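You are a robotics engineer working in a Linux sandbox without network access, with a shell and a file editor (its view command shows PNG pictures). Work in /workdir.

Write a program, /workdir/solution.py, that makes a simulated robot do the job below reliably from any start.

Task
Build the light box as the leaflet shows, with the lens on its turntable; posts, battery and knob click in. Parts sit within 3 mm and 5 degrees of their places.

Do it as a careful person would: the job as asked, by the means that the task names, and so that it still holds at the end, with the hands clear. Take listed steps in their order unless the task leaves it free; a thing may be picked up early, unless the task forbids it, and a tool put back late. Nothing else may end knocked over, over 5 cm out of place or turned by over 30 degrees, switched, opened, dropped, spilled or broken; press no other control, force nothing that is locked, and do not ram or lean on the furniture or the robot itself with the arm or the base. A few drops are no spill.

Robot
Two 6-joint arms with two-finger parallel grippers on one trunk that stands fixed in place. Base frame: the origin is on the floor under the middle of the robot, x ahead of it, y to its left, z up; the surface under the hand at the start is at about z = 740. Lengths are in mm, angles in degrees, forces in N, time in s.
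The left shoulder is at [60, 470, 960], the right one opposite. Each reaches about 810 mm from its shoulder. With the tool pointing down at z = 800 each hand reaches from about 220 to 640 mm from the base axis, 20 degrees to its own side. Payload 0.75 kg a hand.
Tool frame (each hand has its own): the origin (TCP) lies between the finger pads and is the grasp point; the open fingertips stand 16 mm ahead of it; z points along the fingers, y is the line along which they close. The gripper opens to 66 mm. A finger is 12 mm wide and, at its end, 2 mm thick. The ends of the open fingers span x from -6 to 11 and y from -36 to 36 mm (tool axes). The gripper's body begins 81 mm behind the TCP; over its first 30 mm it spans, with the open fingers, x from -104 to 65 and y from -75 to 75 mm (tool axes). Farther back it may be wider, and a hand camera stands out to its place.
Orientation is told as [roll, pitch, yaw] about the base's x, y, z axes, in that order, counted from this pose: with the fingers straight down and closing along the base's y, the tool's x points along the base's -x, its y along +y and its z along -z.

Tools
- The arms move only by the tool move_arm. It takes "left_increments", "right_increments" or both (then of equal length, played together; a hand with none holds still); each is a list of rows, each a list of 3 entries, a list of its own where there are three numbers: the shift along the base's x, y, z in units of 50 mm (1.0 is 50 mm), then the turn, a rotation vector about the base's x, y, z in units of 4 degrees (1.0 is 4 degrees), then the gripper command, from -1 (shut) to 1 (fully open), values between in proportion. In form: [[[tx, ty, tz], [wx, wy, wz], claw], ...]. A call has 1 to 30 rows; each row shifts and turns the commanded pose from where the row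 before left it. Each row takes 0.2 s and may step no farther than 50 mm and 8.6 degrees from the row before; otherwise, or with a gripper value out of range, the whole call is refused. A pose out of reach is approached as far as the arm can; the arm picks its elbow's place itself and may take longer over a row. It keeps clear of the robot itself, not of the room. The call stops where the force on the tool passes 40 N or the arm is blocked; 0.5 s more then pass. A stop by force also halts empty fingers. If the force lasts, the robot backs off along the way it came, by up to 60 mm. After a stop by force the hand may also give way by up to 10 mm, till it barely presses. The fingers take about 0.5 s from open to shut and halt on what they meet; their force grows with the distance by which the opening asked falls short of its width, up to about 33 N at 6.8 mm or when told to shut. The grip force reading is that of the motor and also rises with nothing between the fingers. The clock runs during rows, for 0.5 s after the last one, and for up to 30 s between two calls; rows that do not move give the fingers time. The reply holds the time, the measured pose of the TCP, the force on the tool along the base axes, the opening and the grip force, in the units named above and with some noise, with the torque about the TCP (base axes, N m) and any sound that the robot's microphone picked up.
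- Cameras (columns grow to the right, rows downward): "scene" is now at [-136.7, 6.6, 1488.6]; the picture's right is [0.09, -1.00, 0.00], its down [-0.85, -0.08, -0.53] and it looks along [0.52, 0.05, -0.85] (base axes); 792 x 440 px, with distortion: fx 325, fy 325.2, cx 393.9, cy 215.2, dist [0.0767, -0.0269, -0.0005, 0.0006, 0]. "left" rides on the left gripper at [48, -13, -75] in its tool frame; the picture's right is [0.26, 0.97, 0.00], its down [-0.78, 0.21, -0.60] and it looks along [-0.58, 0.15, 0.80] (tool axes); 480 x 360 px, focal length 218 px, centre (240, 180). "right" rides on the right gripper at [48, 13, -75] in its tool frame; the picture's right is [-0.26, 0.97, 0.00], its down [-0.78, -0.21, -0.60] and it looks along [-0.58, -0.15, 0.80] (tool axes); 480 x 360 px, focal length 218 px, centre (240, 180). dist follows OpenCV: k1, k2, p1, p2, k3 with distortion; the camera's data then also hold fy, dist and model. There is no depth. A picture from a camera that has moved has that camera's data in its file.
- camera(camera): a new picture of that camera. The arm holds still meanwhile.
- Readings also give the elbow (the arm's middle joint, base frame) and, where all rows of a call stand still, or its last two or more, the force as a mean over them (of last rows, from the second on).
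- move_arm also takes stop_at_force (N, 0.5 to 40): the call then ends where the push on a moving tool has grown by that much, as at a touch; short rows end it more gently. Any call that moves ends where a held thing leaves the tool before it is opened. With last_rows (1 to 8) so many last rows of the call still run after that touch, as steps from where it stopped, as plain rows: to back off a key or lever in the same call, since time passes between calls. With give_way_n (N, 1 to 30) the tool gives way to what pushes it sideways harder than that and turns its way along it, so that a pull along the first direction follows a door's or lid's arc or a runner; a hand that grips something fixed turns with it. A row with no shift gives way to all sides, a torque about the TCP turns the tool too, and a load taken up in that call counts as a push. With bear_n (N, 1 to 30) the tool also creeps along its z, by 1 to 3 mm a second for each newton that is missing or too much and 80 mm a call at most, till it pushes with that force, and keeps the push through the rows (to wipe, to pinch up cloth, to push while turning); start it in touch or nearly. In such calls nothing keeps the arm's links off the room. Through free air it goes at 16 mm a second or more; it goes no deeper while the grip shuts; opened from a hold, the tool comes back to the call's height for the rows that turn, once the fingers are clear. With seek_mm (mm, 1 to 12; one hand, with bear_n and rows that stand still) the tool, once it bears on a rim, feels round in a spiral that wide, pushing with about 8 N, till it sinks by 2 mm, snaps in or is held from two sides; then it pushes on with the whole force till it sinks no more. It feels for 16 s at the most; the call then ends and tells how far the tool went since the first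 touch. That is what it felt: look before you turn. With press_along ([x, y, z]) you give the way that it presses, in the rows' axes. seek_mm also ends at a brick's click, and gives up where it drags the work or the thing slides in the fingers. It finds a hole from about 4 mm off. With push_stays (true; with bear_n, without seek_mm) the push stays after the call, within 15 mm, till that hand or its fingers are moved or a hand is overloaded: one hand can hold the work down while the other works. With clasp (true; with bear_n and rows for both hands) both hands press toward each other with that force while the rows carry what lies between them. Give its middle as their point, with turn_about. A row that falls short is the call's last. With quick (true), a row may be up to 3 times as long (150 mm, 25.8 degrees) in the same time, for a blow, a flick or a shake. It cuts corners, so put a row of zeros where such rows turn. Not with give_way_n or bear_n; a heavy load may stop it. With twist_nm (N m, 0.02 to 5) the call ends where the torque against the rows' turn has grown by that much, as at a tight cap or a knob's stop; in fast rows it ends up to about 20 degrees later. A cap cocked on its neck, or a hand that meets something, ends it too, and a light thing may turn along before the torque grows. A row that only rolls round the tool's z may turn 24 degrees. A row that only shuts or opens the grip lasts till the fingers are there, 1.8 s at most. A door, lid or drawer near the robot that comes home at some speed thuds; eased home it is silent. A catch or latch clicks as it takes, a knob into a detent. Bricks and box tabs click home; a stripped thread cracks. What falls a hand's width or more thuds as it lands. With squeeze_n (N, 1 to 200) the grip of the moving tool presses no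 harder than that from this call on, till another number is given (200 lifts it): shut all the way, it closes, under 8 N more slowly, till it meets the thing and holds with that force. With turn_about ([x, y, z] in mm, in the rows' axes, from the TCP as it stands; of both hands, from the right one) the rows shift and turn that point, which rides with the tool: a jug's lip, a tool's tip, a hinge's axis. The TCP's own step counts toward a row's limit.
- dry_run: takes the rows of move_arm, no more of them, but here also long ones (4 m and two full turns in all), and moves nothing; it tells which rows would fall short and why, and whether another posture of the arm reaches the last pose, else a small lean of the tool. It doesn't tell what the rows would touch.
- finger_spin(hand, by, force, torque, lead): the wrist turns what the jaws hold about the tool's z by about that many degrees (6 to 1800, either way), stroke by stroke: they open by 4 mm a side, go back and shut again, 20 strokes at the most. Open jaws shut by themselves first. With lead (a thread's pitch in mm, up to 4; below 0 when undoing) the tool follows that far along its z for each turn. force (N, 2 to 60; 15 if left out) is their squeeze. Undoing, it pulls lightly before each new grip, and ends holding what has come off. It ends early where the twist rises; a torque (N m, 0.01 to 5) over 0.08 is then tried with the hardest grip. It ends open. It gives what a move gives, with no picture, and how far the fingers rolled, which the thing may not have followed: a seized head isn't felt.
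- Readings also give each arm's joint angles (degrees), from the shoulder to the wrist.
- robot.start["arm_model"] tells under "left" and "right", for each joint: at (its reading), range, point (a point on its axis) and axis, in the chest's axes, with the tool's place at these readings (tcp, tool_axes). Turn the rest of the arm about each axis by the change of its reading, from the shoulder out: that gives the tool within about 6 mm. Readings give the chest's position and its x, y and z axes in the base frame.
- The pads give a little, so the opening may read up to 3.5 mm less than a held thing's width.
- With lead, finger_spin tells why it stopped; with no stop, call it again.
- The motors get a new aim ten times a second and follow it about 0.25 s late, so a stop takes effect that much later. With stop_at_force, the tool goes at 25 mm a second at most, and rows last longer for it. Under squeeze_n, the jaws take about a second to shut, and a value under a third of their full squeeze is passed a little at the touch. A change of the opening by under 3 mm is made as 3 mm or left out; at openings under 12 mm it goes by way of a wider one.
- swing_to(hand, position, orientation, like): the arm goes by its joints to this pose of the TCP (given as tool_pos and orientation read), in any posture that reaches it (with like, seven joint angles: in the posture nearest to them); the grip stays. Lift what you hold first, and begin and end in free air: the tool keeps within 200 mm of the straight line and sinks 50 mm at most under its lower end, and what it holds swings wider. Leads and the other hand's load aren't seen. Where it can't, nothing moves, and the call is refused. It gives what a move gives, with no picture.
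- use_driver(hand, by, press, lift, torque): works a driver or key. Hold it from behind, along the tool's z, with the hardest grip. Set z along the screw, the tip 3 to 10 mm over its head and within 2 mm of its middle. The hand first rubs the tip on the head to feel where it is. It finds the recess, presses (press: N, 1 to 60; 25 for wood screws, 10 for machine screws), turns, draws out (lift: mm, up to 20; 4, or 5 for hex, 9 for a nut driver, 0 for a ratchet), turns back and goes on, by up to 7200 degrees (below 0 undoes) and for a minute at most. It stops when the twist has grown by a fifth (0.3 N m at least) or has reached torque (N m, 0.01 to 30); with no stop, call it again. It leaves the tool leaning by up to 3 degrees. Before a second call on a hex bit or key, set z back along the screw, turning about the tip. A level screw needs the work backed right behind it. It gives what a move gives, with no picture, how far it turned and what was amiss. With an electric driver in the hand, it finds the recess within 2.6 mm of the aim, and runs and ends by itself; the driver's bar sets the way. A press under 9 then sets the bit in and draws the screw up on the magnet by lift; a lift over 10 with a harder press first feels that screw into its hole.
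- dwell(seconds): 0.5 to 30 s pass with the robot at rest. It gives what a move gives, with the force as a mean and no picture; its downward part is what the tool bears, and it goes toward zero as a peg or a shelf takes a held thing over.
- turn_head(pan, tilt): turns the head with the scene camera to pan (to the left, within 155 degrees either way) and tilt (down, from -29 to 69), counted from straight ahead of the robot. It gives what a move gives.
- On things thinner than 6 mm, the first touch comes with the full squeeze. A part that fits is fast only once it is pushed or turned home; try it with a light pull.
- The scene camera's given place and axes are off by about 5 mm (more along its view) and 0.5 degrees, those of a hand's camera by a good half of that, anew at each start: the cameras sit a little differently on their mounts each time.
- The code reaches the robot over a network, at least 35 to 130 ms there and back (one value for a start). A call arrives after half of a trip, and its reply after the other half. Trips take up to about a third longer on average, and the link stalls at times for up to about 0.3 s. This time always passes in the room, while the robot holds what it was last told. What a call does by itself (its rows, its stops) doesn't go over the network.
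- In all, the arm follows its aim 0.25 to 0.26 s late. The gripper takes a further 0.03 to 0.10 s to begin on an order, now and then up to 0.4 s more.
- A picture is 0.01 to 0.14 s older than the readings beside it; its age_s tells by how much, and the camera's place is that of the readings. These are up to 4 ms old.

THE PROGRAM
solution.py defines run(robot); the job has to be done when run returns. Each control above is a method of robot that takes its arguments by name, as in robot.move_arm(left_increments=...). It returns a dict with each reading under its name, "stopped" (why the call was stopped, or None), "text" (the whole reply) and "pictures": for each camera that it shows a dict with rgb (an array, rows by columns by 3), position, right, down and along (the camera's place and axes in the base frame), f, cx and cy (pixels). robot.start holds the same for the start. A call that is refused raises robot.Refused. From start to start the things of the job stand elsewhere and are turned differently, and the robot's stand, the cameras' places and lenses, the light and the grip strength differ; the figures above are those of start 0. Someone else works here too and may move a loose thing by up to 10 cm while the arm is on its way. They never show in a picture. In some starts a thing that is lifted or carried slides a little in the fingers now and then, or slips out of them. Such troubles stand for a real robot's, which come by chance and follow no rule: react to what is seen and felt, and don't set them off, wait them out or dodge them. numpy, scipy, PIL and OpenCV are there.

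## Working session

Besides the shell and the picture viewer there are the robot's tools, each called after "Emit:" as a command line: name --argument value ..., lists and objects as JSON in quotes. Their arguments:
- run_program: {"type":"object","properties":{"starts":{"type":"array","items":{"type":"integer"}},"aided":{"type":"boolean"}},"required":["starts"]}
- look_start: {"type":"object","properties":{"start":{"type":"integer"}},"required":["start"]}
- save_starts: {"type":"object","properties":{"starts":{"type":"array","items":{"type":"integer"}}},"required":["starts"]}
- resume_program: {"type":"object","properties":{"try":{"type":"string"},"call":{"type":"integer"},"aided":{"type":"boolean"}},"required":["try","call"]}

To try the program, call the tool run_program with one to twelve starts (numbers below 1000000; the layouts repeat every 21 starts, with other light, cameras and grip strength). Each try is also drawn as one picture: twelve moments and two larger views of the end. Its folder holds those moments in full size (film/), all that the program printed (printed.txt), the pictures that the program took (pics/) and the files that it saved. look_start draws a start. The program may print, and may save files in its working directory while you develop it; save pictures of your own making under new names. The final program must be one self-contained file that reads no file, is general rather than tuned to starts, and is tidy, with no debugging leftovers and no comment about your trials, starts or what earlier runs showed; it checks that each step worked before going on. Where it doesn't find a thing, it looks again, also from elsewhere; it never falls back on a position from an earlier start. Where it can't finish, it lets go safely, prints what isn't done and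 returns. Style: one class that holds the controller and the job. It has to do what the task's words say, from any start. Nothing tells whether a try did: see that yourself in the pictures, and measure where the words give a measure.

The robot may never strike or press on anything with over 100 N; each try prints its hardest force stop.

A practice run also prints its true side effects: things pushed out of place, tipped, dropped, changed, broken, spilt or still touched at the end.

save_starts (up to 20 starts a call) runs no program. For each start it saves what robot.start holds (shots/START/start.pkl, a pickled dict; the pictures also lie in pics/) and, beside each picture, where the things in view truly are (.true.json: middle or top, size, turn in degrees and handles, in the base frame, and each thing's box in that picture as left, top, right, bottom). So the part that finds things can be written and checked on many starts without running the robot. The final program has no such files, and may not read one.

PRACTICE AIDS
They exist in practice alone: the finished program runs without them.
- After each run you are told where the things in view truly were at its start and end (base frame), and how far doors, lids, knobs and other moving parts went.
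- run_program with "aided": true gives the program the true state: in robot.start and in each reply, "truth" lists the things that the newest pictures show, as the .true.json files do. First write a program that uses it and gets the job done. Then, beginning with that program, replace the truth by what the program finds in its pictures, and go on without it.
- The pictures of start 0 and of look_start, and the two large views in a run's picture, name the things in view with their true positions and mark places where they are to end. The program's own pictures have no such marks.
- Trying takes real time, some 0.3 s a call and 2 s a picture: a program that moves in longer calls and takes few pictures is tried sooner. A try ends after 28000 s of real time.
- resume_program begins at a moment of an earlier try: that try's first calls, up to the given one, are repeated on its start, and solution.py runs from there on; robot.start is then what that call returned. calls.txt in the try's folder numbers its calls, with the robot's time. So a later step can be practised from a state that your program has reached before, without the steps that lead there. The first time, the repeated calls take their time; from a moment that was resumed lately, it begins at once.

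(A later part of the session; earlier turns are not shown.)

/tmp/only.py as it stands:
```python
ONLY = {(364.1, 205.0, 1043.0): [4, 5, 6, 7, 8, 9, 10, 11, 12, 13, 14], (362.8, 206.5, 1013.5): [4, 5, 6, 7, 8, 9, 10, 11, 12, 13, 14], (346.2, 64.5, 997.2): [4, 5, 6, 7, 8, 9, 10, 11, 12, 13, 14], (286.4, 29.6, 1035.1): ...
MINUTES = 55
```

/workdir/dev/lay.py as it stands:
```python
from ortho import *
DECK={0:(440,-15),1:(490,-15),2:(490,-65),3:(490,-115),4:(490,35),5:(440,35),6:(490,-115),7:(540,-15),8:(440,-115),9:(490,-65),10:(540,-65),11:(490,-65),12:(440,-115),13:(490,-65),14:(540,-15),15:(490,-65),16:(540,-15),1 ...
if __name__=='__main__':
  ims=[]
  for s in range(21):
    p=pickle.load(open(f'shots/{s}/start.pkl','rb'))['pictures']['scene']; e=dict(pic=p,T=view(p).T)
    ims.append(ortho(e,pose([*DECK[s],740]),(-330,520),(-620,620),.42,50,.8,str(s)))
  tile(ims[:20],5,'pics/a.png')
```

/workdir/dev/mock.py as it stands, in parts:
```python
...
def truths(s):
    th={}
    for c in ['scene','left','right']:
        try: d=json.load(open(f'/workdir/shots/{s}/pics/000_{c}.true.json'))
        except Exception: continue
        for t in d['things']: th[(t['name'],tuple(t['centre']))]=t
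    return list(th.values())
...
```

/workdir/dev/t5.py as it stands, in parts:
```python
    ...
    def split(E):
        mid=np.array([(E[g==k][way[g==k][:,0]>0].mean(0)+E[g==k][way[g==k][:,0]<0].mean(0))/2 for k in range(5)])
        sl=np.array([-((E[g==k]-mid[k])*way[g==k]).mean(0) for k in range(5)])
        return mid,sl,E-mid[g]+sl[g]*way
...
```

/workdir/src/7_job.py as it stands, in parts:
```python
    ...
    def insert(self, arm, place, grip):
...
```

```bash
cd /workdir; sed -n 281,530p src/7_job.py
```

```text
        finally:
            self.let_go(plan.arm)
        self.look(plan.arm, part)

    def push_board(self, way):
        """Moves the board away by fingertips at the deck's near side."""
        middle = put(self.deck.T, [BOARD_MIDDLE])[0]
        point = middle - unit(way) * (BOARD_MIDDLE[0] + 120) / (unit(way) @ self.deck.T[:3, 0]) - 11 * Z
        plan = self.plan_touch(point, 0, way, unit([0.5, 0, -1]))
        self.bring_tips(plan, 0, self.deck)
        self.slide(plan.arm, plan.tool, 0.5)
        self.shove(plan.arm, way, 6 * unit(way), 8)
        self.ease(plan.arm)
        self.slide(plan.arm, shift(-15, 0, 25) @ self.aimed(plan.arm))

    def bring_tips(self, plan, gap, body):
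        """Brings the fingertips over the place of a planned touch on a body, and corrects the plan by a look."""
        relative = inv(self.world(body)) @ plan.tool
        self.make_way(plan.arm, [plan.tool, shift(z=30) @ plan.tool])
        self.set_gap(plan.arm, gap)
        self.travel(plan.arm, self.solve(plan.arm, shift(z=20) @ plan.tool))
        self.look(plan.arm, *[body] * (body is not self.deck))
        plan.tool = self.world(body) @ relative
        self.slide(plan.arm, shift(z=12) @ plan.tool, 0.8)

    def arrange_board(self, sort):
        """Brings the board to where a step is within easy reach."""
        goal = np.minimum(self.table[:2, 3], [HANDY_DECK, np.inf])
        if sort is KNOB or sort is BATTERY:
            steps = [(sort, place) for sort, place in STEPS[2:4] if not self.built(place)]
            for sort, _ in steps:
                self.find(sort)
            goal = self.plan_board(steps)
        self.move_board(goal)

    # ------------------------------------------------------------ building in

    def watch(self, arm, tools, sides):
        """Has the other hand look at where a load is about to go in."""
        part = arm.load
        under = [other for other in self.parts if other.place is not None and other.kind is part.kind.under]
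        self.inspect(put(self.world(part), part.kind.sights), *under, part, arms=[self.other(arm)], sides=sides,
                     others=self.sweep(arm, tools), nearest=part.kind.nearest)

    def lower(self, arm, place, tool):
        """Takes a load down into its place, pushing where it sticks. Tells whether it went all the way."""
        def height():
            return (put(inv(self.deck.T @ place) @ self.world(part), sort.feet) - sort.feet)[:, 2].max()

        part, sort, force = arm.load, arm.load.kind, 0
        for _ in range(24):
            before = height()
            if before < (4 if sort.clicks else 2):
                return True
            goal = max(before - np.clip(sort.entry - before, 4.5, 40), 0)
            if force:
                self.bear_down(arm, tool(before), force)
            else:
                self.creep(arm, tool(goal), -Z, put(part.T, sort.feet), 0)
                arm.aim = arm.read
            if len(sort.feet) > 1 and before > sort.entry - 6:
                self.check_load(arm, self.other(arm))
            force = 0 if height() < (before - 1.2 if force else goal + 1.8 + (before - goal) / 10) else force + 6
            if force > sort.shove + 6 * (before < sort.entry - 4):
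                break
        return False

    def press(self, arm, tool, forces):
        """Pushes down, harder each time, till there is a click."""
        for force in forces:
            if self.clicked or self.bear_down(arm, tool, force) or self.world(arm.tool)[2, 3] < tool[2, 3] - 7:
                break
        self.doubt(self.deck, [0.7, 0.7, 0.01, 0.01, 0.01, 0.2])

    def press_top(self, part):
        """Presses a part home with the fingertips; they stand on both sides of a post's pin."""
        gap, top = (10 if part.kind is POST else 0), 2 * part.kind.middle
        plan = self.plan_touch(put(self.world(part), [top])[0] + 14 * Z, gap, -14 * Z, -Z)
        plan.tool = shift(z=-14) @ plan.tool
        self.bring_tips(plan, gap, part)
        self.settle(plan.arm, shift(z=6) @ plan.tool, -Z, [TIP], 1.2)
        self.creep(plan.arm, plan.tool, -Z, [TIP], 0)
        self.press(plan.arm, plan.tool, (14, 26, 34, 40, 48))
        self.ease(plan.arm)
        self.slide(plan.arm, shift(z=30) @ self.aimed(plan.arm))

    def insert(self, arm, place, grip):
        part, sort, watcher = arm.load, arm.load.kind, self.other(arm)
        turn = min(sort.turns, key=lambda turn: norm(untwist(inv(self.deck.T @ place @ turn @ inv(part.T)) @ grip)))

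        def tool(height):
            return shift(z=height) @ self.deck.T @ place @ turn @ inv(part.T)

        hover = sort.entry + 14
        tools = [tool(hover), tool(hover / 2), tool(0), tool(0) @ shift(z=-STAND_OFF)]
        self.make_way(arm, tools)
        self.travel(arm, self.solve(arm, tool(hover)))
        self.check_load(arm)
        self.clicked, sides = False, [unit(self.world(part)[:3, 3] - self.world(arm.camera)[:3, 3])]
        for attempt in range(8):
            for views in range(3):
                if self.uncertainty(part) > sort.play / 3 or views == attempt % 2 == 0:
                    self.watch(arm, tools, sides)
            self.slide(arm, tool(sort.entry + 9), 0.8)
            self.look(watcher, part)
            self.settle(arm, tool(sort.entry + 3.5), -Z, put(part.T, sort.feet), sort.play / 2)
            if self.lower(arm, place, tool):
                break
            self.ease(arm)
            self.slide(arm, tool(hover), 0.5)
            self.doubt(self.deck, [0.7, 0.7, 0.01, 0.01, 0.01, 0.15])
            self.check_load(arm, arm, watcher)
        else:
            raise RuntimeError(f"the {sort.name} does not go in")
        if sort.clicks:
            self.press(arm, tool(1), (14, 22, 29))
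        else:
            self.creep(arm, tool(-1.5), -Z, put(part.T, sort.feet), 0)
        self.put_down(arm, [1.5, 1.5, 1.5, 1, 1, 1.5])
        if part.T[2, 3] < place[2, 3] - 2:
            part.T = place @ turn

    def miss(self, part, place):
        """How far a part lies from a place: on the level, upward, and turned. And the place's like turn for it."""
        sort = part.kind
        errors = untwist(frame(-sort.middle) @ inv(place @ sort.turns) @ part.T @ frame(sort.middle))
        best = norm(errors[:, 3:]).argmin()
        error = errors[best]
        return np.array([norm(error[:2]), error[2], norm(error[3:5] if len(sort.turns) > 9 else error[3:])]), place @ sort.turns[best]

    def measure(self, part):
        """Fits a part from where the hands stand, else from a better place."""
        part.sure = any([self.look(arm, part).met[0] for arm in self.arms])
        if not part.sure and (view := self.inspect(self.outline(part), part, nearest=part.kind.nearest)):
            part.sure = bool(view.met[0])

    def confirm(self, part, place):
        """Books a part that was let go as built in, if it is; one that has not clicked yet is pressed home first."""
        self.measure(part)
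        if part.kind.clicks and not self.clicked and part.sure and (self.miss(part, place)[0] < [3, 7, 6]).all():
            self.press_top(part)
            self.doubt(part, [0.3, 0.3, 1.5, 0.3, 0.3, 0.3])
            self.measure(part)
        miss, exact = self.miss(part, place)
        if part.kind.clicks and (self.clicked or part.sure and (miss < [2, 0.8, 3]).all()):
            part.T, part.fast = exact, True
            self.doubt(part, [0.2, 0.2, 0.2, 0.1, 0.1, 0.3], anew=True)
        elif part.kind.clicks or not part.sure or (miss > [2.4, 2.2, 4]).any():
            raise RuntimeError(f"the {part.name} is not home")
        part.place = place

    def build_in(self, sort, place):
        """One step of the leaflet."""
        for _ in range(5):
            arm = next((arm for arm in self.arms if arm.load), None)
            if arm is None:
                self.find(sort)
                plan = self.plan_fetch(sort, place)
                if plan is None:
                    raise RuntimeError(f"the {sort.name} is out of reach")
                self.pick(plan)
                arm = plan.arm
            part, grip = arm.load, inv(arm.load.T)
            cost, tool = self.access(arm, sort, self.deck.T @ place, grip[None], arm.width, sort.entry + 14,
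                                     self.room(part), leeway=2)
            if cost[0] < 12:
                self.insert(arm, place, tool[0])
                return self.confirm(part, place)
            plan = self.plan_change(arm, part, grip, arm.width, self.final_grips(part, place))
            if plan is None:
                break
            if plan.taker:
                self.hand_over(arm, plan)
            else:
                self.set_down(arm, plan.pose)
        raise RuntimeError(f"no way to take the {sort.name} as it must go in")

    def step(self, sort, place):
        if not any(arm.load for arm in self.arms) and sort is not TURNTABLE and sort is not LENS:
            self.arrange_board(sort)
        self.build_in(sort, place)

    def recover(self):
        """After trouble: finds out what the hands still hold, and gets empty ones clear."""
        for arm in self.arms:
            self.rest(arm)
            part = arm.load
            if part and part.parent is arm.tool and not self.holds(arm):
                self.hang(part, self.deck, FIXED, frame())
                part.T, part.sure, arm.load = part.origin, False, None
                self.doubt(part, [3, 3, 3, 2, 2, 4], anew=True)
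            elif part and part.parent is not arm.tool:
                self.let_go(arm)

    def persist(self, action, *arguments, tries=5):
        """Tries an action till it works. Tells whether it did."""
        for attempt in range(tries):
            try:
                if attempt:
                    self.recover()
                action(*arguments)
                return True
            except (RuntimeError, self.robot.Refused) as trouble:
                print(f"Trouble: {trouble}.")
        return False

    def review(self):
        """Looks over the finished work and strikes off what has come out of place."""
        def astray(part):
            return (self.miss(part, part.place)[0] > [3, 3, 5]).any()

        lying, sides, seen = [part for part in self.parts if part.place is not None and not part.fast], [], False
        for part in lying:
            self.doubt(part, [1, 1, 1, 0.5, 0.5, 0.5])
        for _ in range(2):
            view = self.inspect(put(self.deck.T, grid([-95, 0, 95], [-85, 0, 85], [80, 170])), *lying, sides=sides, nearest=240)
            seen = seen | (np.array(view.met if view else [0] * len(lying)) > 0)
        for part, found in zip(lying, seen):
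            if astray(part) or not found:
                part.T = self.miss(part, part.place)[1]
                self.doubt(part, [2, 2, 2, 1, 1, 1], anew=True)
                view = self.inspect(self.outline(part), part, nearest=part.kind.nearest)
                if view and view.met[0] and astray(part):
                    part.place = None

    def empty_hands(self):
        self.recover()
        for arm in self.arms:
            if arm.load:
                self.set_down(arm, self.deck.T @ arm.load.origin)

    def build(self):
        if self.persist(self.survey, tries=2):
            for _ in range(2):
                if not all(self.built(place) or self.persist(self.step, sort, place) for sort, place in STEPS):
                    break
                self.persist(self.review, tries=2)
                if all(self.built(place) for _, place in STEPS):
                    break
            self.persist(self.empty_hands, tries=2)
            self.persist(self.move_board, self.table[:2, 3], tries=3)
            self.persist(self.park, *self.arms, tries=2)
        undone = [sort.name for sort, place in STEPS if not self.built(place)]
        print("Not done: " + ", ".join(undone) + "." if undone else "The light box is built.")


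def run(robot):
    LightBoxBuilder(robot).build()
```

```bash
cd /workdir; cat dev/devlog.py; cat build.sh; cat dev/only.py; cat lg.sh
```

```text
# ======== DEV ========
import sys, pickle, io, time, os, base64, zlib, traceback
KINDS = dict(TURNTABLE=TURNTABLE, LENS=LENS, KNOB=KNOB, BATTERY=BATTERY, POST=POST, BACKDROP=BACKDROP, DIFFUSER=DIFFUSER, RAIL=RAIL, BAR=BAR)
SHARED = dict(KINDS, DE=DECK_EDGES, DS=DECK_SOLIDS)
for _k, _v in KINDS.items(): SHARED[_k + 'e'] = _v.edges; SHARED[_k + 's'] = _v.solids
for _i, (_s, _p) in enumerate(STEPS): SHARED['place%d' % _i] = _p
def dump_state(b):
    ids = {id(v): k for k, v in SHARED.items()}
    f = io.BytesIO(); p = pickle.Pickler(f); p.persistent_id = lambda o: ids.get(id(o))
    p.dump({k: v for k, v in vars(b).items() if k != 'robot'}); return zlib.compress(f.getvalue(), 1)
def load_state(b, data):
    u = pickle.Unpickler(io.BytesIO(zlib.decompress(data))); u.persistent_load = SHARED.get; vars(b).update(u.load())
def fm(v, n=1): return '[' + ' '.join('%.*f' % (n, x) for x in np.ravel(v)) + ']'
TRUE_NAMES = {'turntable': 'turntable', 'lens': 'red ringed lens', 'knob': 'dimmer knob', 'battery': 'lamp battery', 'post': 'grooved post', 'backdrop': 'backdrop panel', 'diffuser': 'diffuser panel', 'rail': 'top rail', 'light bar': 'light bar'}
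class Spy:
    def __init__(s, r, n=0): s.r, s.n, s.start, s.t, s.truth, s.Refused = r, n, r.start, 0, None, r.Refused
    def __getattr__(s, name):
        def call(**k):
            out = getattr(s.r, name)(**k); s.n += 1; s.t = out.get('t', s.t); s.last = out
            if name == 'camera': s.truth = out.get('truth')
            else: s.reply = out
            if out.get('stopped') or out.get('heard'): log('!!', str(out.get('stopped') or '')[:110], out.get('heard') or '')
            if time.time() - T0 > 60 * MINUTES or s.n > 1100: log('GUARD'); raise SystemExit
            return out
        return call
T0 = time.time(); MINUTES = 95; OUT = None; SPY = None; DEPTH = [0]
def log(*a):
    if OUT: print('%4d %5.0f' % (SPY.n, SPY.t), ' ' * DEPTH[0], *a, file=OUT, flush=True)
    else: print(*a)
def overlay(view):
    im = cv2.resize((255 * (np.clip(view.image, 0, 255) / 255)**0.7).astype(np.uint8)[..., ::-1], None, fx=2, fy=2, interpolation=cv2.INTER_CUBIC)
    im = np.ascontiguousarray(im)
    edge = cv2.morphologyEx(cv2.resize(view.free, None, fx=2, fy=2, interpolation=cv2.INTER_NEAREST), cv2.MORPH_GRADIENT, np.ones((2, 2))) > 0
    im[edge] = (255, 120, 0)
    for pix, col in getattr(view, 'dots', []):
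        for p in pix: cv2.circle(im, tuple(np.round((p + .5) * 2 - .5).astype(int).tolist()), 1, col, -1)
    return im[::-1, ::-1] if view.arm else im
class Dev(LightBoxBuilder):
    def take_picture(s, arm=None):
        view = super().take_picture(arm); view.n = s.robot.n; view.dots = []
        if OUT: open('st/%03d.pkl' % view.n, 'wb').write(dump_state(s))
        return view
    def match(s, view, body, T, cov):
        m = super().match(view, body, T, cov); m.T, m.prior = T, cov; MATCHES.append(m); return m
    def fit(s, view, body, *a):
        MATCHES.clear(); met = super().fit(view, body, *a); m = next((m for m in MATCHES if m.met == met), MATCHES[0])
        if m.met:
            e = s.edges_in_view(view, body, m.T @ twist(m.step)); chi = m.step @ np.linalg.solve(m.prior, m.step)
            view.dots.append((project(view, put(m.T @ twist(m.step), e[:, :3])), (0, 255, 0) if met else (0, 0, 255)))
            if OUT: cv2.imwrite('ov/%03d.jpg' % view.n, overlay(view))
            t = ''
            if s.robot.truth and body.name in TRUE_NAMES:
                c = put(s.world(body), [body.kind.middle])[0]; T = [x for x in s.robot.truth if x['name'] == TRUE_NAMES[body.name]]
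                D = [x for x in s.robot.truth if x['name'] == 'light box deck']
                if D: s.bias = put(inv(s.deck.T), [[0, 0, 0]])[0] * 0; s.true_deck = frame(D[0]['centre']) @ spin(Z, D[0]["yaw"] + 90) @ shift(0, 22.5, 4)
                if T and hasattr(s, 'true_deck'):
                    c = put(s.true_deck @ inv(s.deck.T), [c])[0] - [0, 0, 6.75 * (body.kind is TURNTABLE)]
                    x = min(T, key=lambda x: norm(x['centre'] - c)); t = 'err' + fm(c - x['centre']) + ' t%s' % x.get('tilt')
            log('fit', view.camera.name, body.name, 'n%d met%.2f%s%s chi%.0f' % (len(e), m.met, '' if met else ' REJECT', ' BOLD(%.2f)' % MATCHES[0].met if m is not MATCHES[0] else '', chi), fm(m.step), 'sd' + fm(np.sqrt(np.diag(m.cov)), 2), t)
        elif body is not s.deck: log('fit', view.camera.name, body.name, 'UNSEEN')
        return met
    def send(s, arm, orders):
        before = arm.order, arm.read; out = super().send(arm, orders)
        if OUT: pickle.dump((s.robot.n, s.robot.t, arm.side, before, np.array(orders), arm.read, s.robot.reply[arm.name + '_contact_force'], arm.load and arm.load.name, sys._getframe(1).f_code.co_name, sys._getframe(2).f_code.co_name), open('moves.pkl', 'ab'))
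        return out
    def creep(s, arm, T, heading, points, trust):
        super().creep(arm, T, heading, points, trust)
        log('creep', arm.name, 'err', fm(put(s.world(arm.tool), points) - put(T, points)), 'F', fm(s.robot.reply[arm.name + '_contact_force'], 0), s.where(arm))
    def shove(s, arm, way, force, free=0):
        T = s.world(arm.tool); super().shove(arm, way, force, free)
        log('shove', fm(way), 'gone', fm((s.world(arm.tool) - T)[:3, 3]), 'F', fm(s.robot.reply[arm.name + '_contact_force'], 0))
    def plan_board(s, steps):
        t = time.process_time(); g = super().plan_board(steps); log('plan_board', fm(g), 'cpu%.0f' % (time.process_time() - t)); return g
    def detect(s, view, sort, spots):
        T, m = super().detect(view, sort, spots)
        log('detect', sort.name, '%.2f' % m, '' if T is None else fm(put(T, [sort.middle])) + ' yaw%.0f' % (np.arctan2(T[1, 0], T[0, 0]) / RAD)); return T, m
    def slide(s, arm, T, trust=1.0):
        e = super().slide(arm, T, trust); r = s.robot.reply
        log('slide', arm.name, fm(T[:3, 3]), 'short', fm(e), 'F', fm(r[arm.name + '_contact_force'], 0), 'gap', arm.gap, s.where(arm)); return e
    def where(s, arm):
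        if not arm.load: return ''
        return 'feet' + fm(put(inv(s.deck.T) @ s.world(arm.load), arm.load.kind.feet))
    def way_to(s, arm, goal, margins):
        p = super().way_to(arm, goal, margins); log('way', arm.name, 'PARK' if goal is PARKED else fm(goal, 0), None if p is None else len(p)); return p
    def set_gap(s, arm, gap):
        n = s.robot.n; super().set_gap(arm, gap)
        if s.robot.n > n: log('gap', arm.name, gap, '->', arm.gap)
    def bear_down(s, arm, T, force):
        out = super().bear_down(arm, T, force); r = s.robot.reply
        log('bear', force, s.where(arm), 'F', fm(r[arm.name + '_contact_force'], 0), 'gap', arm.gap)
        return out
    def uncertainty(s, part):
        u = super().uncertainty(part)
        if getattr(s, 'told', None) != u: log('uncertainty %.2f' % u)
        s.told = u; return u
    def turn_battery(s, view, part):
        T = part.T; super().turn_battery(view, part); log('battery turn', fm(untwist(inv(T) @ part.T)[3:], 0), 'top yaw %.0f' % (np.arctan2(part.T[1, 2], part.T[0, 2]) / RAD), [x['yaw'] for x in s.robot.truth or [] if 'batt' in x['name']])
    def measure(s, part):
        super().measure(part); place = min((p for k, p in STEPS if k is part.kind), key=lambda p: norm((p - part.T)[:3, 3]))
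        log('MEASURED', part.name, fm(s.miss(part, place)[0]), 'sure', part.sure, 'clicked', s.clicked)
    def persist(s, action, *a, **k):
        ok = super().persist(action, *a, **k)
        if not ok: log('## GAVE UP', getattr(action, '__name__', ''))
        if not ok and action == s.step and any(a[0] is x for x in (KNOB, BATTERY, LENS, BACKDROP, DIFFUSER, BAR)) and GO_ON:
            s.persist(s.empty_hands, tries=2); s.skipped = getattr(s, 'skipped', []) + [a[1]]; return not any(arm.load for arm in s.arms)
        return ok
    def survey(s):
        if RESUME: return
        super().survey()
        for a in s.arms: log('calib', a.name, fm(a.offset), fm(untwist(a.flange.T)), fm(untwist(inv(camera_mount(a.side)) @ a.camera.T), 2))
        log('deck', fm(untwist(s.deck.T)))
    def step(s, sort, place):
        if any(p is place for p in getattr(s, 'skipped', [])): return
        k = [p is place for _, p in STEPS].index(True)
        if k >= STOP_AT: raise SystemExit
        if k not in ONLY.get(tuple(s.robot.start['left_tool_pos']), [k]): return
        log('=====', k, sort.name, 'deck', fm(untwist(s.deck.T)))
        if OUT: open('st/step%02d_%03d.pkl' % (k, s.robot.n), 'wb').write(dump_state(s))
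        return super().step(sort, place)
def traced(name):
    f = getattr(Dev, name)
    def g(s, *a, **k):
        d = []
        for x in a:
            if isinstance(x, Record):
                d.append(getattr(x, 'name', ''))
                if hasattr(x, 'cost'): d.append('cost%.1f' % x.cost)
                if hasattr(x, 'grip'): d.append('pad' + fm(put(x.grip, [PAD]), 0) + ' way' + fm(x.grip[:3, 2], 2))
            elif name.endswith('board'): d.append(fm(x))
        log('>', name, *d); DEPTH[0] += 1
        try: return f(s, *a, **k)
        except RuntimeError as e:
            if not hasattr(e, 'told'): e.told = 1; log('## TROUBLE', e)
            raise
        finally: DEPTH[0] -= 1
    setattr(Dev, name, g)
for _n in 'calibrate take_stock search examine pick hand_over set_down draw_board push_board press_top insert review recover empty_hands'.split():
    if hasattr(Dev, _n): traced(_n)
MATCHES = []; GO_ON = True; RESUME = None; STOP_AT = 99; ONLY = {}
def run(robot):
    global OUT, SPY
    os.makedirs('st', exist_ok=True); os.makedirs('ov', exist_ok=True)
    OUT = open('out.txt', 'w'); globals()['print'] = lambda *a, file=None, **k: __import__('builtins').print(*a, file=file or OUT, flush=True); SPY = Spy(robot); b = Dev(SPY)
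    if RESUME: SPY.n = RESUME[0]; load_state(b, base64.b64decode(RESUME[1]))
    try: b.build()
    except SystemExit: pass
    except Exception: log('EXC', traceback.format_exc())
    log('END'); open('st/end_%03d.pkl' % SPY.n, 'wb').write(dump_state(b))
#!/bin/bash
# build.sh            -> final;  build.sh dev [stop_at] [state.pkl]
cd /workdir; cat src/*.py > solution.py
if [ "$1" = dev ]; then cat dev/devlog.py >> solution.py; echo "STOP_AT = ${2:-99}" >> solution.py
  if [ -n "$3" ]; then n=$(basename $3 .pkl); n=${n##*_}; echo "RESUME = (int('$n'), '$(base64 -w0 $3)')" >> solution.py; echo resume at call $n; fi
fi
[ -n "$EXTRA" ] && cat $EXTRA >> solution.py
python3 -c "import runpy; runpy.run_path('solution.py')" && wc -l solution.py
# only.py start=steps ... -> /tmp/only.py
import sys,pickle
d={tuple(pickle.load(open(f'/workdir/shots/{a.split("=")[0]}/start.pkl','rb'))['left_tool_pos']):[int(c,16) for c in a.split('=')[1]] for a in sys.argv[1:]}
open('/tmp/only.py','w').write('ONLY = %r\n'%d)
#!/bin/bash
# lg.sh run from to [egrep -v pattern] : compact log
awk -v a=$2 -v b=$3 '$1>=a && $1<=b' runs/$1/out.txt | grep -vE "${4:-^$}" | sed -E 's/ +/ /g; s/^ //; s/ sd\[[^]]*\]//; s/-0\.0\b/0/g; s/\b0\.0\b/0/g; s/right/R/g; s/left/L/g; s/ gap [0-9.]+ / /' | cut -c1-${W:-150}
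```

```bash
cd /workdir; cat dev/sim.py; cat dev/mock.py | head -80; cat dev/dv.py; ls runs; ls dev
```

```text
"""kinematic dry run of the whole job: sim.py layouts..."""
from dv import *
import dv, mock
K={'turntable':TURNTABLE,'red ringed lens':LENS,'dimmer knob':KNOB,'lamp battery':BATTERY,'top rail':RAIL,'light bar':BAR}
class Fake:
    class Refused(Exception): pass
    def __init__(s,n):
        s.start=pickle.load(open(f'/workdir/shots/{n}/start.pkl','rb')); s.n=0; s.t=0; s.truth=None; s.reply=dict(s.start); s.b=None
    def turn_head(s,**k): pass
    def move_arm(s,**k):
        (name,rows),=k.items(); name=name.split('_')[0]; arm=[a for a in s.b.arms if a.name==name][0]
        assert len(rows)<=30
        for by,turn,claw in rows: assert norm(np.array(by))<=1 and norm(np.array(turn))*4<=8.6,(by,turn)
        s.n+=1; s.t+=.2*len(rows)+.6; s.pending=arm,claw
        return dict(s.reply,stopped=None)
class Sim(Dev):
    def take_readings(s,reply):
        if not hasattr(s.robot,'pending'): return super().take_readings(reply)
    def send(s,arm,orders):
        if sys._getframe(1).f_code.co_name=='bear_down': s.clicked=True
        LightBoxBuilder.send(s,arm,orders); arm.read=arm.aim.copy(); arm.gap=max((arm.claw+1)*33,arm.width-.6 if arm.claw==-1 and sys._getframe(3).f_code.co_name!='bring_tips' else 0)
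    def find_deck(s): s.deck.T=shift(*DECK[s.n%21],768)
    def take_picture(s,arm=None): s.robot.t+=.1; s.robot.pics+=1; return Record(arm=arm)
    def mask_fingers(s,view):
        if hasattr(view,'free'): super().mask_fingers(view)
    def fit(s,view,body,*a): s.cov[body.at]*=.2; s.cov[:,body.at]*=.2; return .9
    def uncertainty(s,part): return .4
    def turn_battery(s,v,p): pass
    def forget(s,part): super().forget(part); s.hid.append(part)
    def spot(s,view,sort,spots=WORK_AREA):
        c=[p for p in s.hid if p.kind is sort and norm(spots-put(p.T,[sort.middle])[0,:2]).min()<5]
        if not c: return None
        s.hid=[p for p in s.hid if p is not c[0]]; return s.new_part(sort,c[0].T,FIXED)
    def shove(s,arm,way,force,free=0):
        before=s.deck.T; super().shove(arm,way,force,free)
        for p in s.hid+s.parts:
            if put(p.T,[p.kind.middle])[0,0]>200 or put(p.T,[p.kind.middle])[0,1]<-400: p.T=inv(s.deck.T)@before@p.T
def go(n):
    r=Fake(n); r.pics=0; b=Sim(r); r.b=b; b.n=n; b.hid=[]; lines=[]
    dv.log=lambda *a: lines.append('%4d %5.0f '%(r.n,r.t)+' '*DEPTH[0]+' '.join(map(str,a))); dv.print=dv.log
    for t in mock.truths(n):
        k=K.get(t['name'])
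        if k:
            T=shift(t['centre'][0]-DECK[n%21][0],t['centre'][1]-DECK[n%21][1],0)@spin(Z,t['yaw']+(90 if k is RAIL else -90 if k is BATTERY else 0))@k.rests[0]@frame(-k.middle)
            b.hid.append(Record(kind=k,T=settled(k,T)[0]))
    if not any(p.kind is KNOB for p in b.hid): b.hid.append(Record(kind=KNOB,T=shift(150,-170,-20)))
    t=time.time()
    try: b.build()
    except Exception: lines.append('EXC '+traceback.format_exc())
    open(f'/tmp/sim{n}.txt','w').write('\n'.join(lines)+'\n')
    import re
    o=''
    for l in lines:
        w=l.split()
        if '=====' in l: o+=' |'+w[3]
        elif '> pick' in l: o+=' '+w[4][4:].split('.')[0]
        elif '> insert' in l: o+=w[4][0]
        elif '> hand_over' in l: o+='H'
        elif '> set_down' in l: o+='S'
        elif '_board' in l and '>' in l: o+=' '+w[3][:4]+re.sub(r'\.\d','',w[4]+','+w[5])
        elif '##' in l or 'EXC' in l: o+=' '+l[10:].strip()[-400:]
    sys.stdout.write(f'{n} t{r.t:.0f} calls{r.n} pics{r.pics} cpu{time.time()-t:.0f}{o} {lines[-1][10:40]}\n'); sys.stdout.flush()
if __name__=='__main__':
    for a in sys.argv[1:]: go(int(a))
import sys,time,pickle,json,numpy as np
sys.path.insert(0,'/workdir/dev')
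from lay import DECK
def truths(s):
    th={}
    for c in ['scene','left','right']:
        try: d=json.load(open(f'/workdir/shots/{s}/pics/000_{c}.true.json'))
        except Exception: continue
        for t in d['things']: th[(t['name'],tuple(t['centre']))]=t
    return list(th.values())
def load(n=9):
    g={}; import glob
    exec(compile(''.join(open(f).read() for f in sorted(glob.glob('/workdir/src/*.py'))[:n]),'all','exec'),g); return g
def populate(g,s,pull=(0,0)):
    globals().update(g)
    b=LightBoxBuilder(Record(start=pickle.load(open(f'/workdir/shots/{s}/start.pkl','rb'))))
    b.table=shift(*DECK[s%21],768); b.deck.T=shift(*pull)@b.table
    for sort,T in RACKED: b.new_part(sort,T,FIXED)
    K={'turntable':TURNTABLE,'red ringed lens':LENS,'dimmer knob':KNOB,'lamp battery':BATTERY,'top rail':RAIL,'light bar':BAR}
    for t in truths(s):
        k=K.get(t['name'])
        if not k: continue
        T=shift(t['centre'][0]-DECK[s%21][0],t['centre'][1]-DECK[s%21][1],0)@spin(Z,t['yaw']+(90 if k is RAIL else -90 if k is BATTERY else 0))@k.rests[0]@frame(-k.middle)
        b.new_part(k,settled(k,T)[0],FIXED)
    if not any(p.kind is KNOB for p in b.parts): b.new_part(KNOB,shift(150,-170,-20),FIXED)
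    return b
# offline: source + dev logger in this namespace
import sys,glob,pickle,json,time,numpy as np
sys.path.insert(0,'/workdir/dev')
exec(compile(''.join(open(f).read() for f in sorted(glob.glob('/workdir/src/*.py')))+open('/workdir/dev/devlog.py').read(),'all','exec'))
from lay import DECK
def picture(run,n):
    ns=sorted(int(f.split('/')[-1][:-4]) for f in glob.glob(f'/workdir/runs/{run}/st/[0-9]*.pkl')); fs=sorted(glob.glob(f'/workdir/runs/{run}/pics/*.png'),key=lambda f:int(f.split('/')[-1].split('_')[0]))
    f=fs[ns.index(n)-len(ns)]; d=json.load(open(f[:-4]+'.json')); d['rgb']=cv2.imread(f)[...,::-1]; return f.split('_')[-1][:-4],d
def replay(run,n):
    """belief just after picture n was taken, and the view"""
    c,d=picture(run,n); st=pickle.load(open('/workdir/shots/0/start.pkl','rb'))
    b=Dev(Record(start=st,camera=lambda camera:dict(pictures={c:d}),n=n,truth=None))
    load_state(b,open(f'/workdir/runs/{run}/st/{n:03d}.pkl','rb').read())
    return b,b.take_picture({a.name:a for a in b.arms}.get(c))
002_start1
004_start0
005_start0
005_start2
005_start8
006_start0
006_start21
007_start0
008_start0
009_start0
009_start7
010_start0
010_start3
010_start7
011_start0
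012_start0
013_start0
013_start12
013_start17
013_start7
014_start0
014_start1
014_start12
014_start14
014_start17
014_start18
014_start20
014_start3
014_start5
014_start7
014_start8
014_start9
an1.py
an2.py
an3.py
an4.py
an5.py
an6.py
an7.py
b1.py
base.py
core0.py
crop.py
crop2.py
det.py
devlog.py
dump.py
dv.py
e1.py
e2.py
e3.py
e4.py
ed.py
eng.py
find.py
lay.py
m1.py
m2.py
m3.py
m4.py
m5.py
mock.py
model.py
mv.py
only.py
ortho.py
ovs.py
plan1.py
plan2.py
plan3.py
plan4.py
r1.py
r2.py
sim.py
t1.py
t2.py
t3.py
t4.py
t5.py
t6.py
x1.py
x2.py
x3.py
```

View /workdir/start0/pics/000_scene.png

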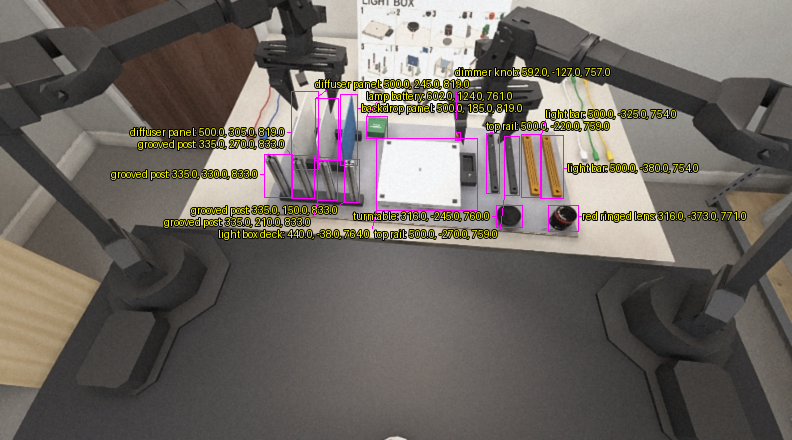

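```bash
cd /workdir; cat dev/ed.py; python3 - <<'E'
import sys; sys.path.insert(0,'dev')
import mock
from lay import DECK
for n in range(21):
    o=f'{n:2d} {DECK[n]}'
    for t in sorted(mock.truths(n),key=lambda t:t['name']):
        if t['name'] in('turntable','red ringed lens','dimmer knob','lamp battery'):
            c=t['centre']; o+=f" {t['name'].split()[-1][:4]}({c[0]-DECK[n][0]:.0f},{c[1]-DECK[n][1]:.0f},{c[2]:.0f}"+(f" y{t['yaw']:.0f}" if 'batt' in t['name'] else '')+')'
        if t['name'] in('top rail','light bar'):
            c=t['centre']
            if abs(c[0]-DECK[n][0]-60)>2: o+=f" {t['name'].split()[-1][:4]}({c[0]-DECK[n][0]:.0f},{c[1]-DECK[n][1]:.0f},{c[2]:.0f} y{t['yaw']:.0f})"
    print(o)
E
```

```text
def sub(p,*pairs):
    p='/workdir/src/'+[f for f in __import__('os').listdir('/workdir/src') if f.startswith(str(p))][0] if isinstance(p,int) else p
    s=open(p).read()
    for a,b in pairs:
        if isinstance(a,tuple):
            assert s.count(a[0])==1,(p,a,s.count(a[0])); i=s.index(a[0]); j=s.index(a[1],i+1) if a[1] else len(s); s=s[:i]+b+s[j:]
        else:
            assert s.count(a)==1,(p,a,s.count(a)); s=s.replace(a,b)
    open(p,'w').write(s)
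 0 (440, -15) knob(152,-112,757) batt(162,139,761 y178) lens(-124,-358,771) turn(-124,-230,760)
 1 (490, -15) knob(123,164,757) batt(181,-150,761 y55) bar(39,-415,752 y13) lens(-135,-331,771) turn(-177,-107,756)
 2 (490, -65) knob(155,113,757) batt(154,17,761 y-18) bar(74,-324,754 y179) lens(-125,-318,771) turn(-170,-205,757)
 3 (490, -115) knob(180,-112,757) batt(173,-39,761 y-6) bar(100,-293,754 y-179) lens(-122,-330,771) turn(-176,9,756)
 4 (490, 35) batt(151,1,761 y-170) bar(32,-311,754 y179) bar(120,-389,754 y-177) lens(-94,-385,771) rail(66,-242,759 y93) turn(-175,-149,756)
 5 (440, 35) knob(149,-16,757) batt(168,-118,761 y-110) bar(78,-388,754 y19) lens(-125,-391,771) turn(-143,-266,760)
 6 (490, -115) knob(184,35,757) batt(64,150,761 y82) bar(109,-319,754 y-3) lens(-132,-311,771) turn(-166,-230,758)
 7 (540, -15) knob(164,166,757) batt(154,-144,761 y137) lens(-130,-346,771) rail(76,-255,759 y99) turn(-137,-248,760)
 8 (440, -115) knob(193,224,757) batt(145,-40,761 y-106) bar(72,-368,754 y-1) lens(-96,-364,771) turn(-138,-218,760)
 9 (490, -65) knob(179,256,757) batt(77,155,761 y178) bar(-4,-415,754 y-33) lens(-105,-285,771) turn(-177,-143,756)
10 (540, -65) batt(169,-103,761 y-156) lens(-93,-276,771) turn(-139,-376,760)
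11 (490, -65) knob(217,-237,749) batt(155,-64,761 y6) lens(-105,-300,771) turn(-167,-180,758)
12 (440, -115) knob(190,-134,757) batt(180,-30,761 y-108) lens(-108,-378,771) rail(65,-421,751 y96) turn(-151,-219,760)
13 (490, -65) knob(70,154,757) batt(164,102,761 y-87) bar(-79,-396,754 y7) lens(-105,-300,771) turn(-169,-151,757)
14 (540, -15) knob(83,137,757) batt(150,105,761 y173) lens(-105,-300,771) rail(87,-263,759 y-84) turn(-176,-8,756)
15 (490, -65) knob(135,146,757) batt(168,-131,761 y122) lens(-109,-387,771) turn(-173,-42,757)
16 (540, -15) knob(147,107,757) batt(157,-117,761 y90) bar(102,-387,754 y-23) lens(-123,-310,771) turn(-178,-56,756)
17 (440, -165) knob(104,153,757) batt(154,-111,761 y13) bar(-77,-394,754 y172) lens(-105,-300,771) turn(-105,-215,760)
18 (440, -15) knob(140,-6,757) batt(166,140,761 y-107) bar(111,-361,754 y-2) lens(-109,-371,771) turn(-153,-267,760)
19 (540, -65) batt(163,-147,761 y156) lens(-91,-395,771) turn(-172,-259,757)
20 (490, -165) knob(211,-228,753) batt(138,128,761 y-154) lens(-95,-373,771) rail(147,-119,759 y-180) turn(-170,-133,757)
```

```bash
cd /workdir; cat dev/mv.py; ls -la runs/014_start0 runs/014_start1; head -30 runs/014_start1/calls.txt | cut -c1-200; grep -l -i "slip" runs/014*/out.txt; grep -h "TROUBLE" runs/014*/out.txt | sed -E 's/.*TROUBLE//' | sort | uniq -c
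```

```text
import pickle,numpy as np
def moves(run):
    f=open(f'/workdir/runs/{run}/moves.pkl','rb'); out=[]
    while 1:
        try: out.append(pickle.load(f))
        except EOFError: return out
if __name__=='__main__':
    import sys
    from dv import *
    M=moves(sys.argv[1]); a,b=int(sys.argv[2]),int(sys.argv[3]); last={}
    for n,t,side,(o0,r0),orders,read,F,load,c1,c2 in M:
        if a<=n<=b and (len(sys.argv)<5 or side==int(sys.argv[4])):
            o=orders[-1]
            print(n,'%.1f'%t,side,len(orders),c2[:6].ljust(6),'crept',fm(r0-last.get(side,r0),2),'dq',fm(read-r0,2),'lead',fm(o-read,2))
        last[side]=read
runs/014_start0:
total 1796
drwxr-xr-x  6 agent agent    4096 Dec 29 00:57 .
drwxr-xr-x 34 agent agent    4096 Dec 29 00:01 ..
-rw-r--r--  1 agent agent    9118 Jan  1  1970 calls.txt
drwxr-xr-x  2 agent agent    4096 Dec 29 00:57 film
-rw-r--r--  1 agent agent 1354565 Jan  1  1970 film.png
-rw-r--r--  1 agent agent  250872 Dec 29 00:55 moves.pkl
-rw-r--r--  1 agent agent   66081 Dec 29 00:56 out.txt
drwxr-xr-x  2 agent agent    4096 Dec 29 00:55 ov
drwxr-xr-x  2 agent agent   12288 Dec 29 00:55 pics
-rw-r--r--  1 agent agent       0 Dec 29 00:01 printed.txt
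-rw-r--r--  1 agent agent  105906 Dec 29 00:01 solution.py
drwxr-xr-x  2 agent agent    4096 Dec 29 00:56 st

runs/014_start1:
total 1588
drwxr-xr-x  6 agent agent    4096 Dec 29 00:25 .
drwxr-xr-x 34 agent agent    4096 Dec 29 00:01 ..
-rw-r--r--  1 agent agent    4020 Jan  1  1970 calls.txt
drwxr-xr-x  2 agent agent    4096 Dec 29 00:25 film
-rw-r--r--  1 agent agent 1319733 Jan  1  1970 film.png
-rw-r--r--  1 agent agent  125598 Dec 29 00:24 moves.pkl
-rw-r--r--  1 agent agent   29664 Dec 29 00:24 out.txt
drwxr-xr-x  2 agent agent    4096 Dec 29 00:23 ov
drwxr-xr-x  2 agent agent    4096 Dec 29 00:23 pics
-rw-r--r--  1 agent agent       0 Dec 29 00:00 printed.txt
-rw-r--r--  1 agent agent  105906 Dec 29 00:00 solution.py
drwxr-xr-x  2 agent agent    4096 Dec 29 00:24 st
1 2.8 s move_arm
2 5.8 s move_arm
3 7.0 s turn_head
4 7.1 s camera
5 7.5 s camera
6 17.1 s move_arm
7 21.1 s move_arm
8 21.3 s camera
9 28.1 s move_arm
10 28.2 s camera
11 32.6 s move_arm
12 32.7 s camera
13 38.5 s move_arm
14 41.9 s move_arm
15 42.0 s camera
16 48.4 s move_arm
17 48.5 s camera
18 55.3 s move_arm
19 57.3 s move_arm
20 57.4 s camera
21 60.8 s move_arm
22 60.9 s camera
23 68.0 s move_arm
24 70.8 s move_arm
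25 70.9 s camera
26 72.4 s move_arm
27 73.7 s move_arm
28 75.3 s move_arm
29 76.8 s move_arm
30 78.5 s move_arm
      4  the backdrop does not go in
      1  the fingers did not close on the turntable
      3  the knob is not to be found
      4  the knob is not where it was
      1  the left arm can't go straight there
      1  the left arm was stopped: stopped in row 17 (left hand): the arm was blocked (hand on something outside); the commanded pose is now the measured one
      1  the left arm was stopped: stopped in row 3 (left hand): the force on the tool passed its limit at 47 N (the readings are from after the stop); the commanded pose is now the measured one
      2  the left arm was stopped: stopped in row 4 (left hand): the force on the tool passed its limit at 40 N (the readings are from after the stop); the commanded pose is now the measured one
      1  the left arm was stopped: stopped in row 4 (left hand): the force on the tool passed its limit at 41 N (the readings are from after the stop); the commanded pose is now the measured one
      3  the left arm was stopped: stopped in row 4 (left hand): the force on the tool passed its limit at 47 N (the readings are from after the stop); the commanded pose is now the measured one
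      1  the left arm was stopped: stopped in row 5 (left hand): the force on the tool passed its limit at 40 N (the readings are from after the stop); the commanded pose is now the measured one
      1  the left arm was stopped: stopped in row 5 (left hand): the force on the tool passed its limit at 42 N (the readings are from after the stop); the commanded pose is now the measured one
      1  the left arm was stopped: stopped in row 5 (left hand): the force on the tool passed its limit at 44 N (the readings are from after the stop); the commanded pose is now the measured one
      1  the left arm was stopped: stopped in row 8 (left hand): the force on the tool passed its limit at 40 N (the readings are from after the stop); the commanded pose is now the measured one
      5  the post is not to be found
      9  the right arm was stopped: stopped in row 12 (right hand): the arm was blocked; the commanded pose is now the measured one
      1  the right arm was stopped: stopped in row 14 (right hand): the arm was blocked; the commanded pose is now the measured one
      3  the right arm was stopped: stopped in row 4 (right hand): the force on the tool passed its limit at 47 N (the readings are from after the stop); the commanded pose is now the measured one
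      1  the right arm was stopped: stopped in row 5 (right hand): the force on the tool passed its limit at 40 N (the readings are from after the stop); the commanded pose is now the measured one
      1  the right arm was stopped: stopped in row 5 (right hand): the force on the tool passed its limit at 43 N (the readings are from after the stop); the commanded pose is now the measured one
      1  the right arm was stopped: stopped in row 5 (right hand): the force on the tool passed its limit at 44 N (the readings are from after the stop); the commanded pose is now the measured one
      1  the right arm was stopped: stopped in row 5 (right hand): the force on the tool passed its limit at 46 N (the readings are from after the stop); the commanded pose is now the measured one
      1  the turntable does not go in
      4  the turntable is not where it was
```

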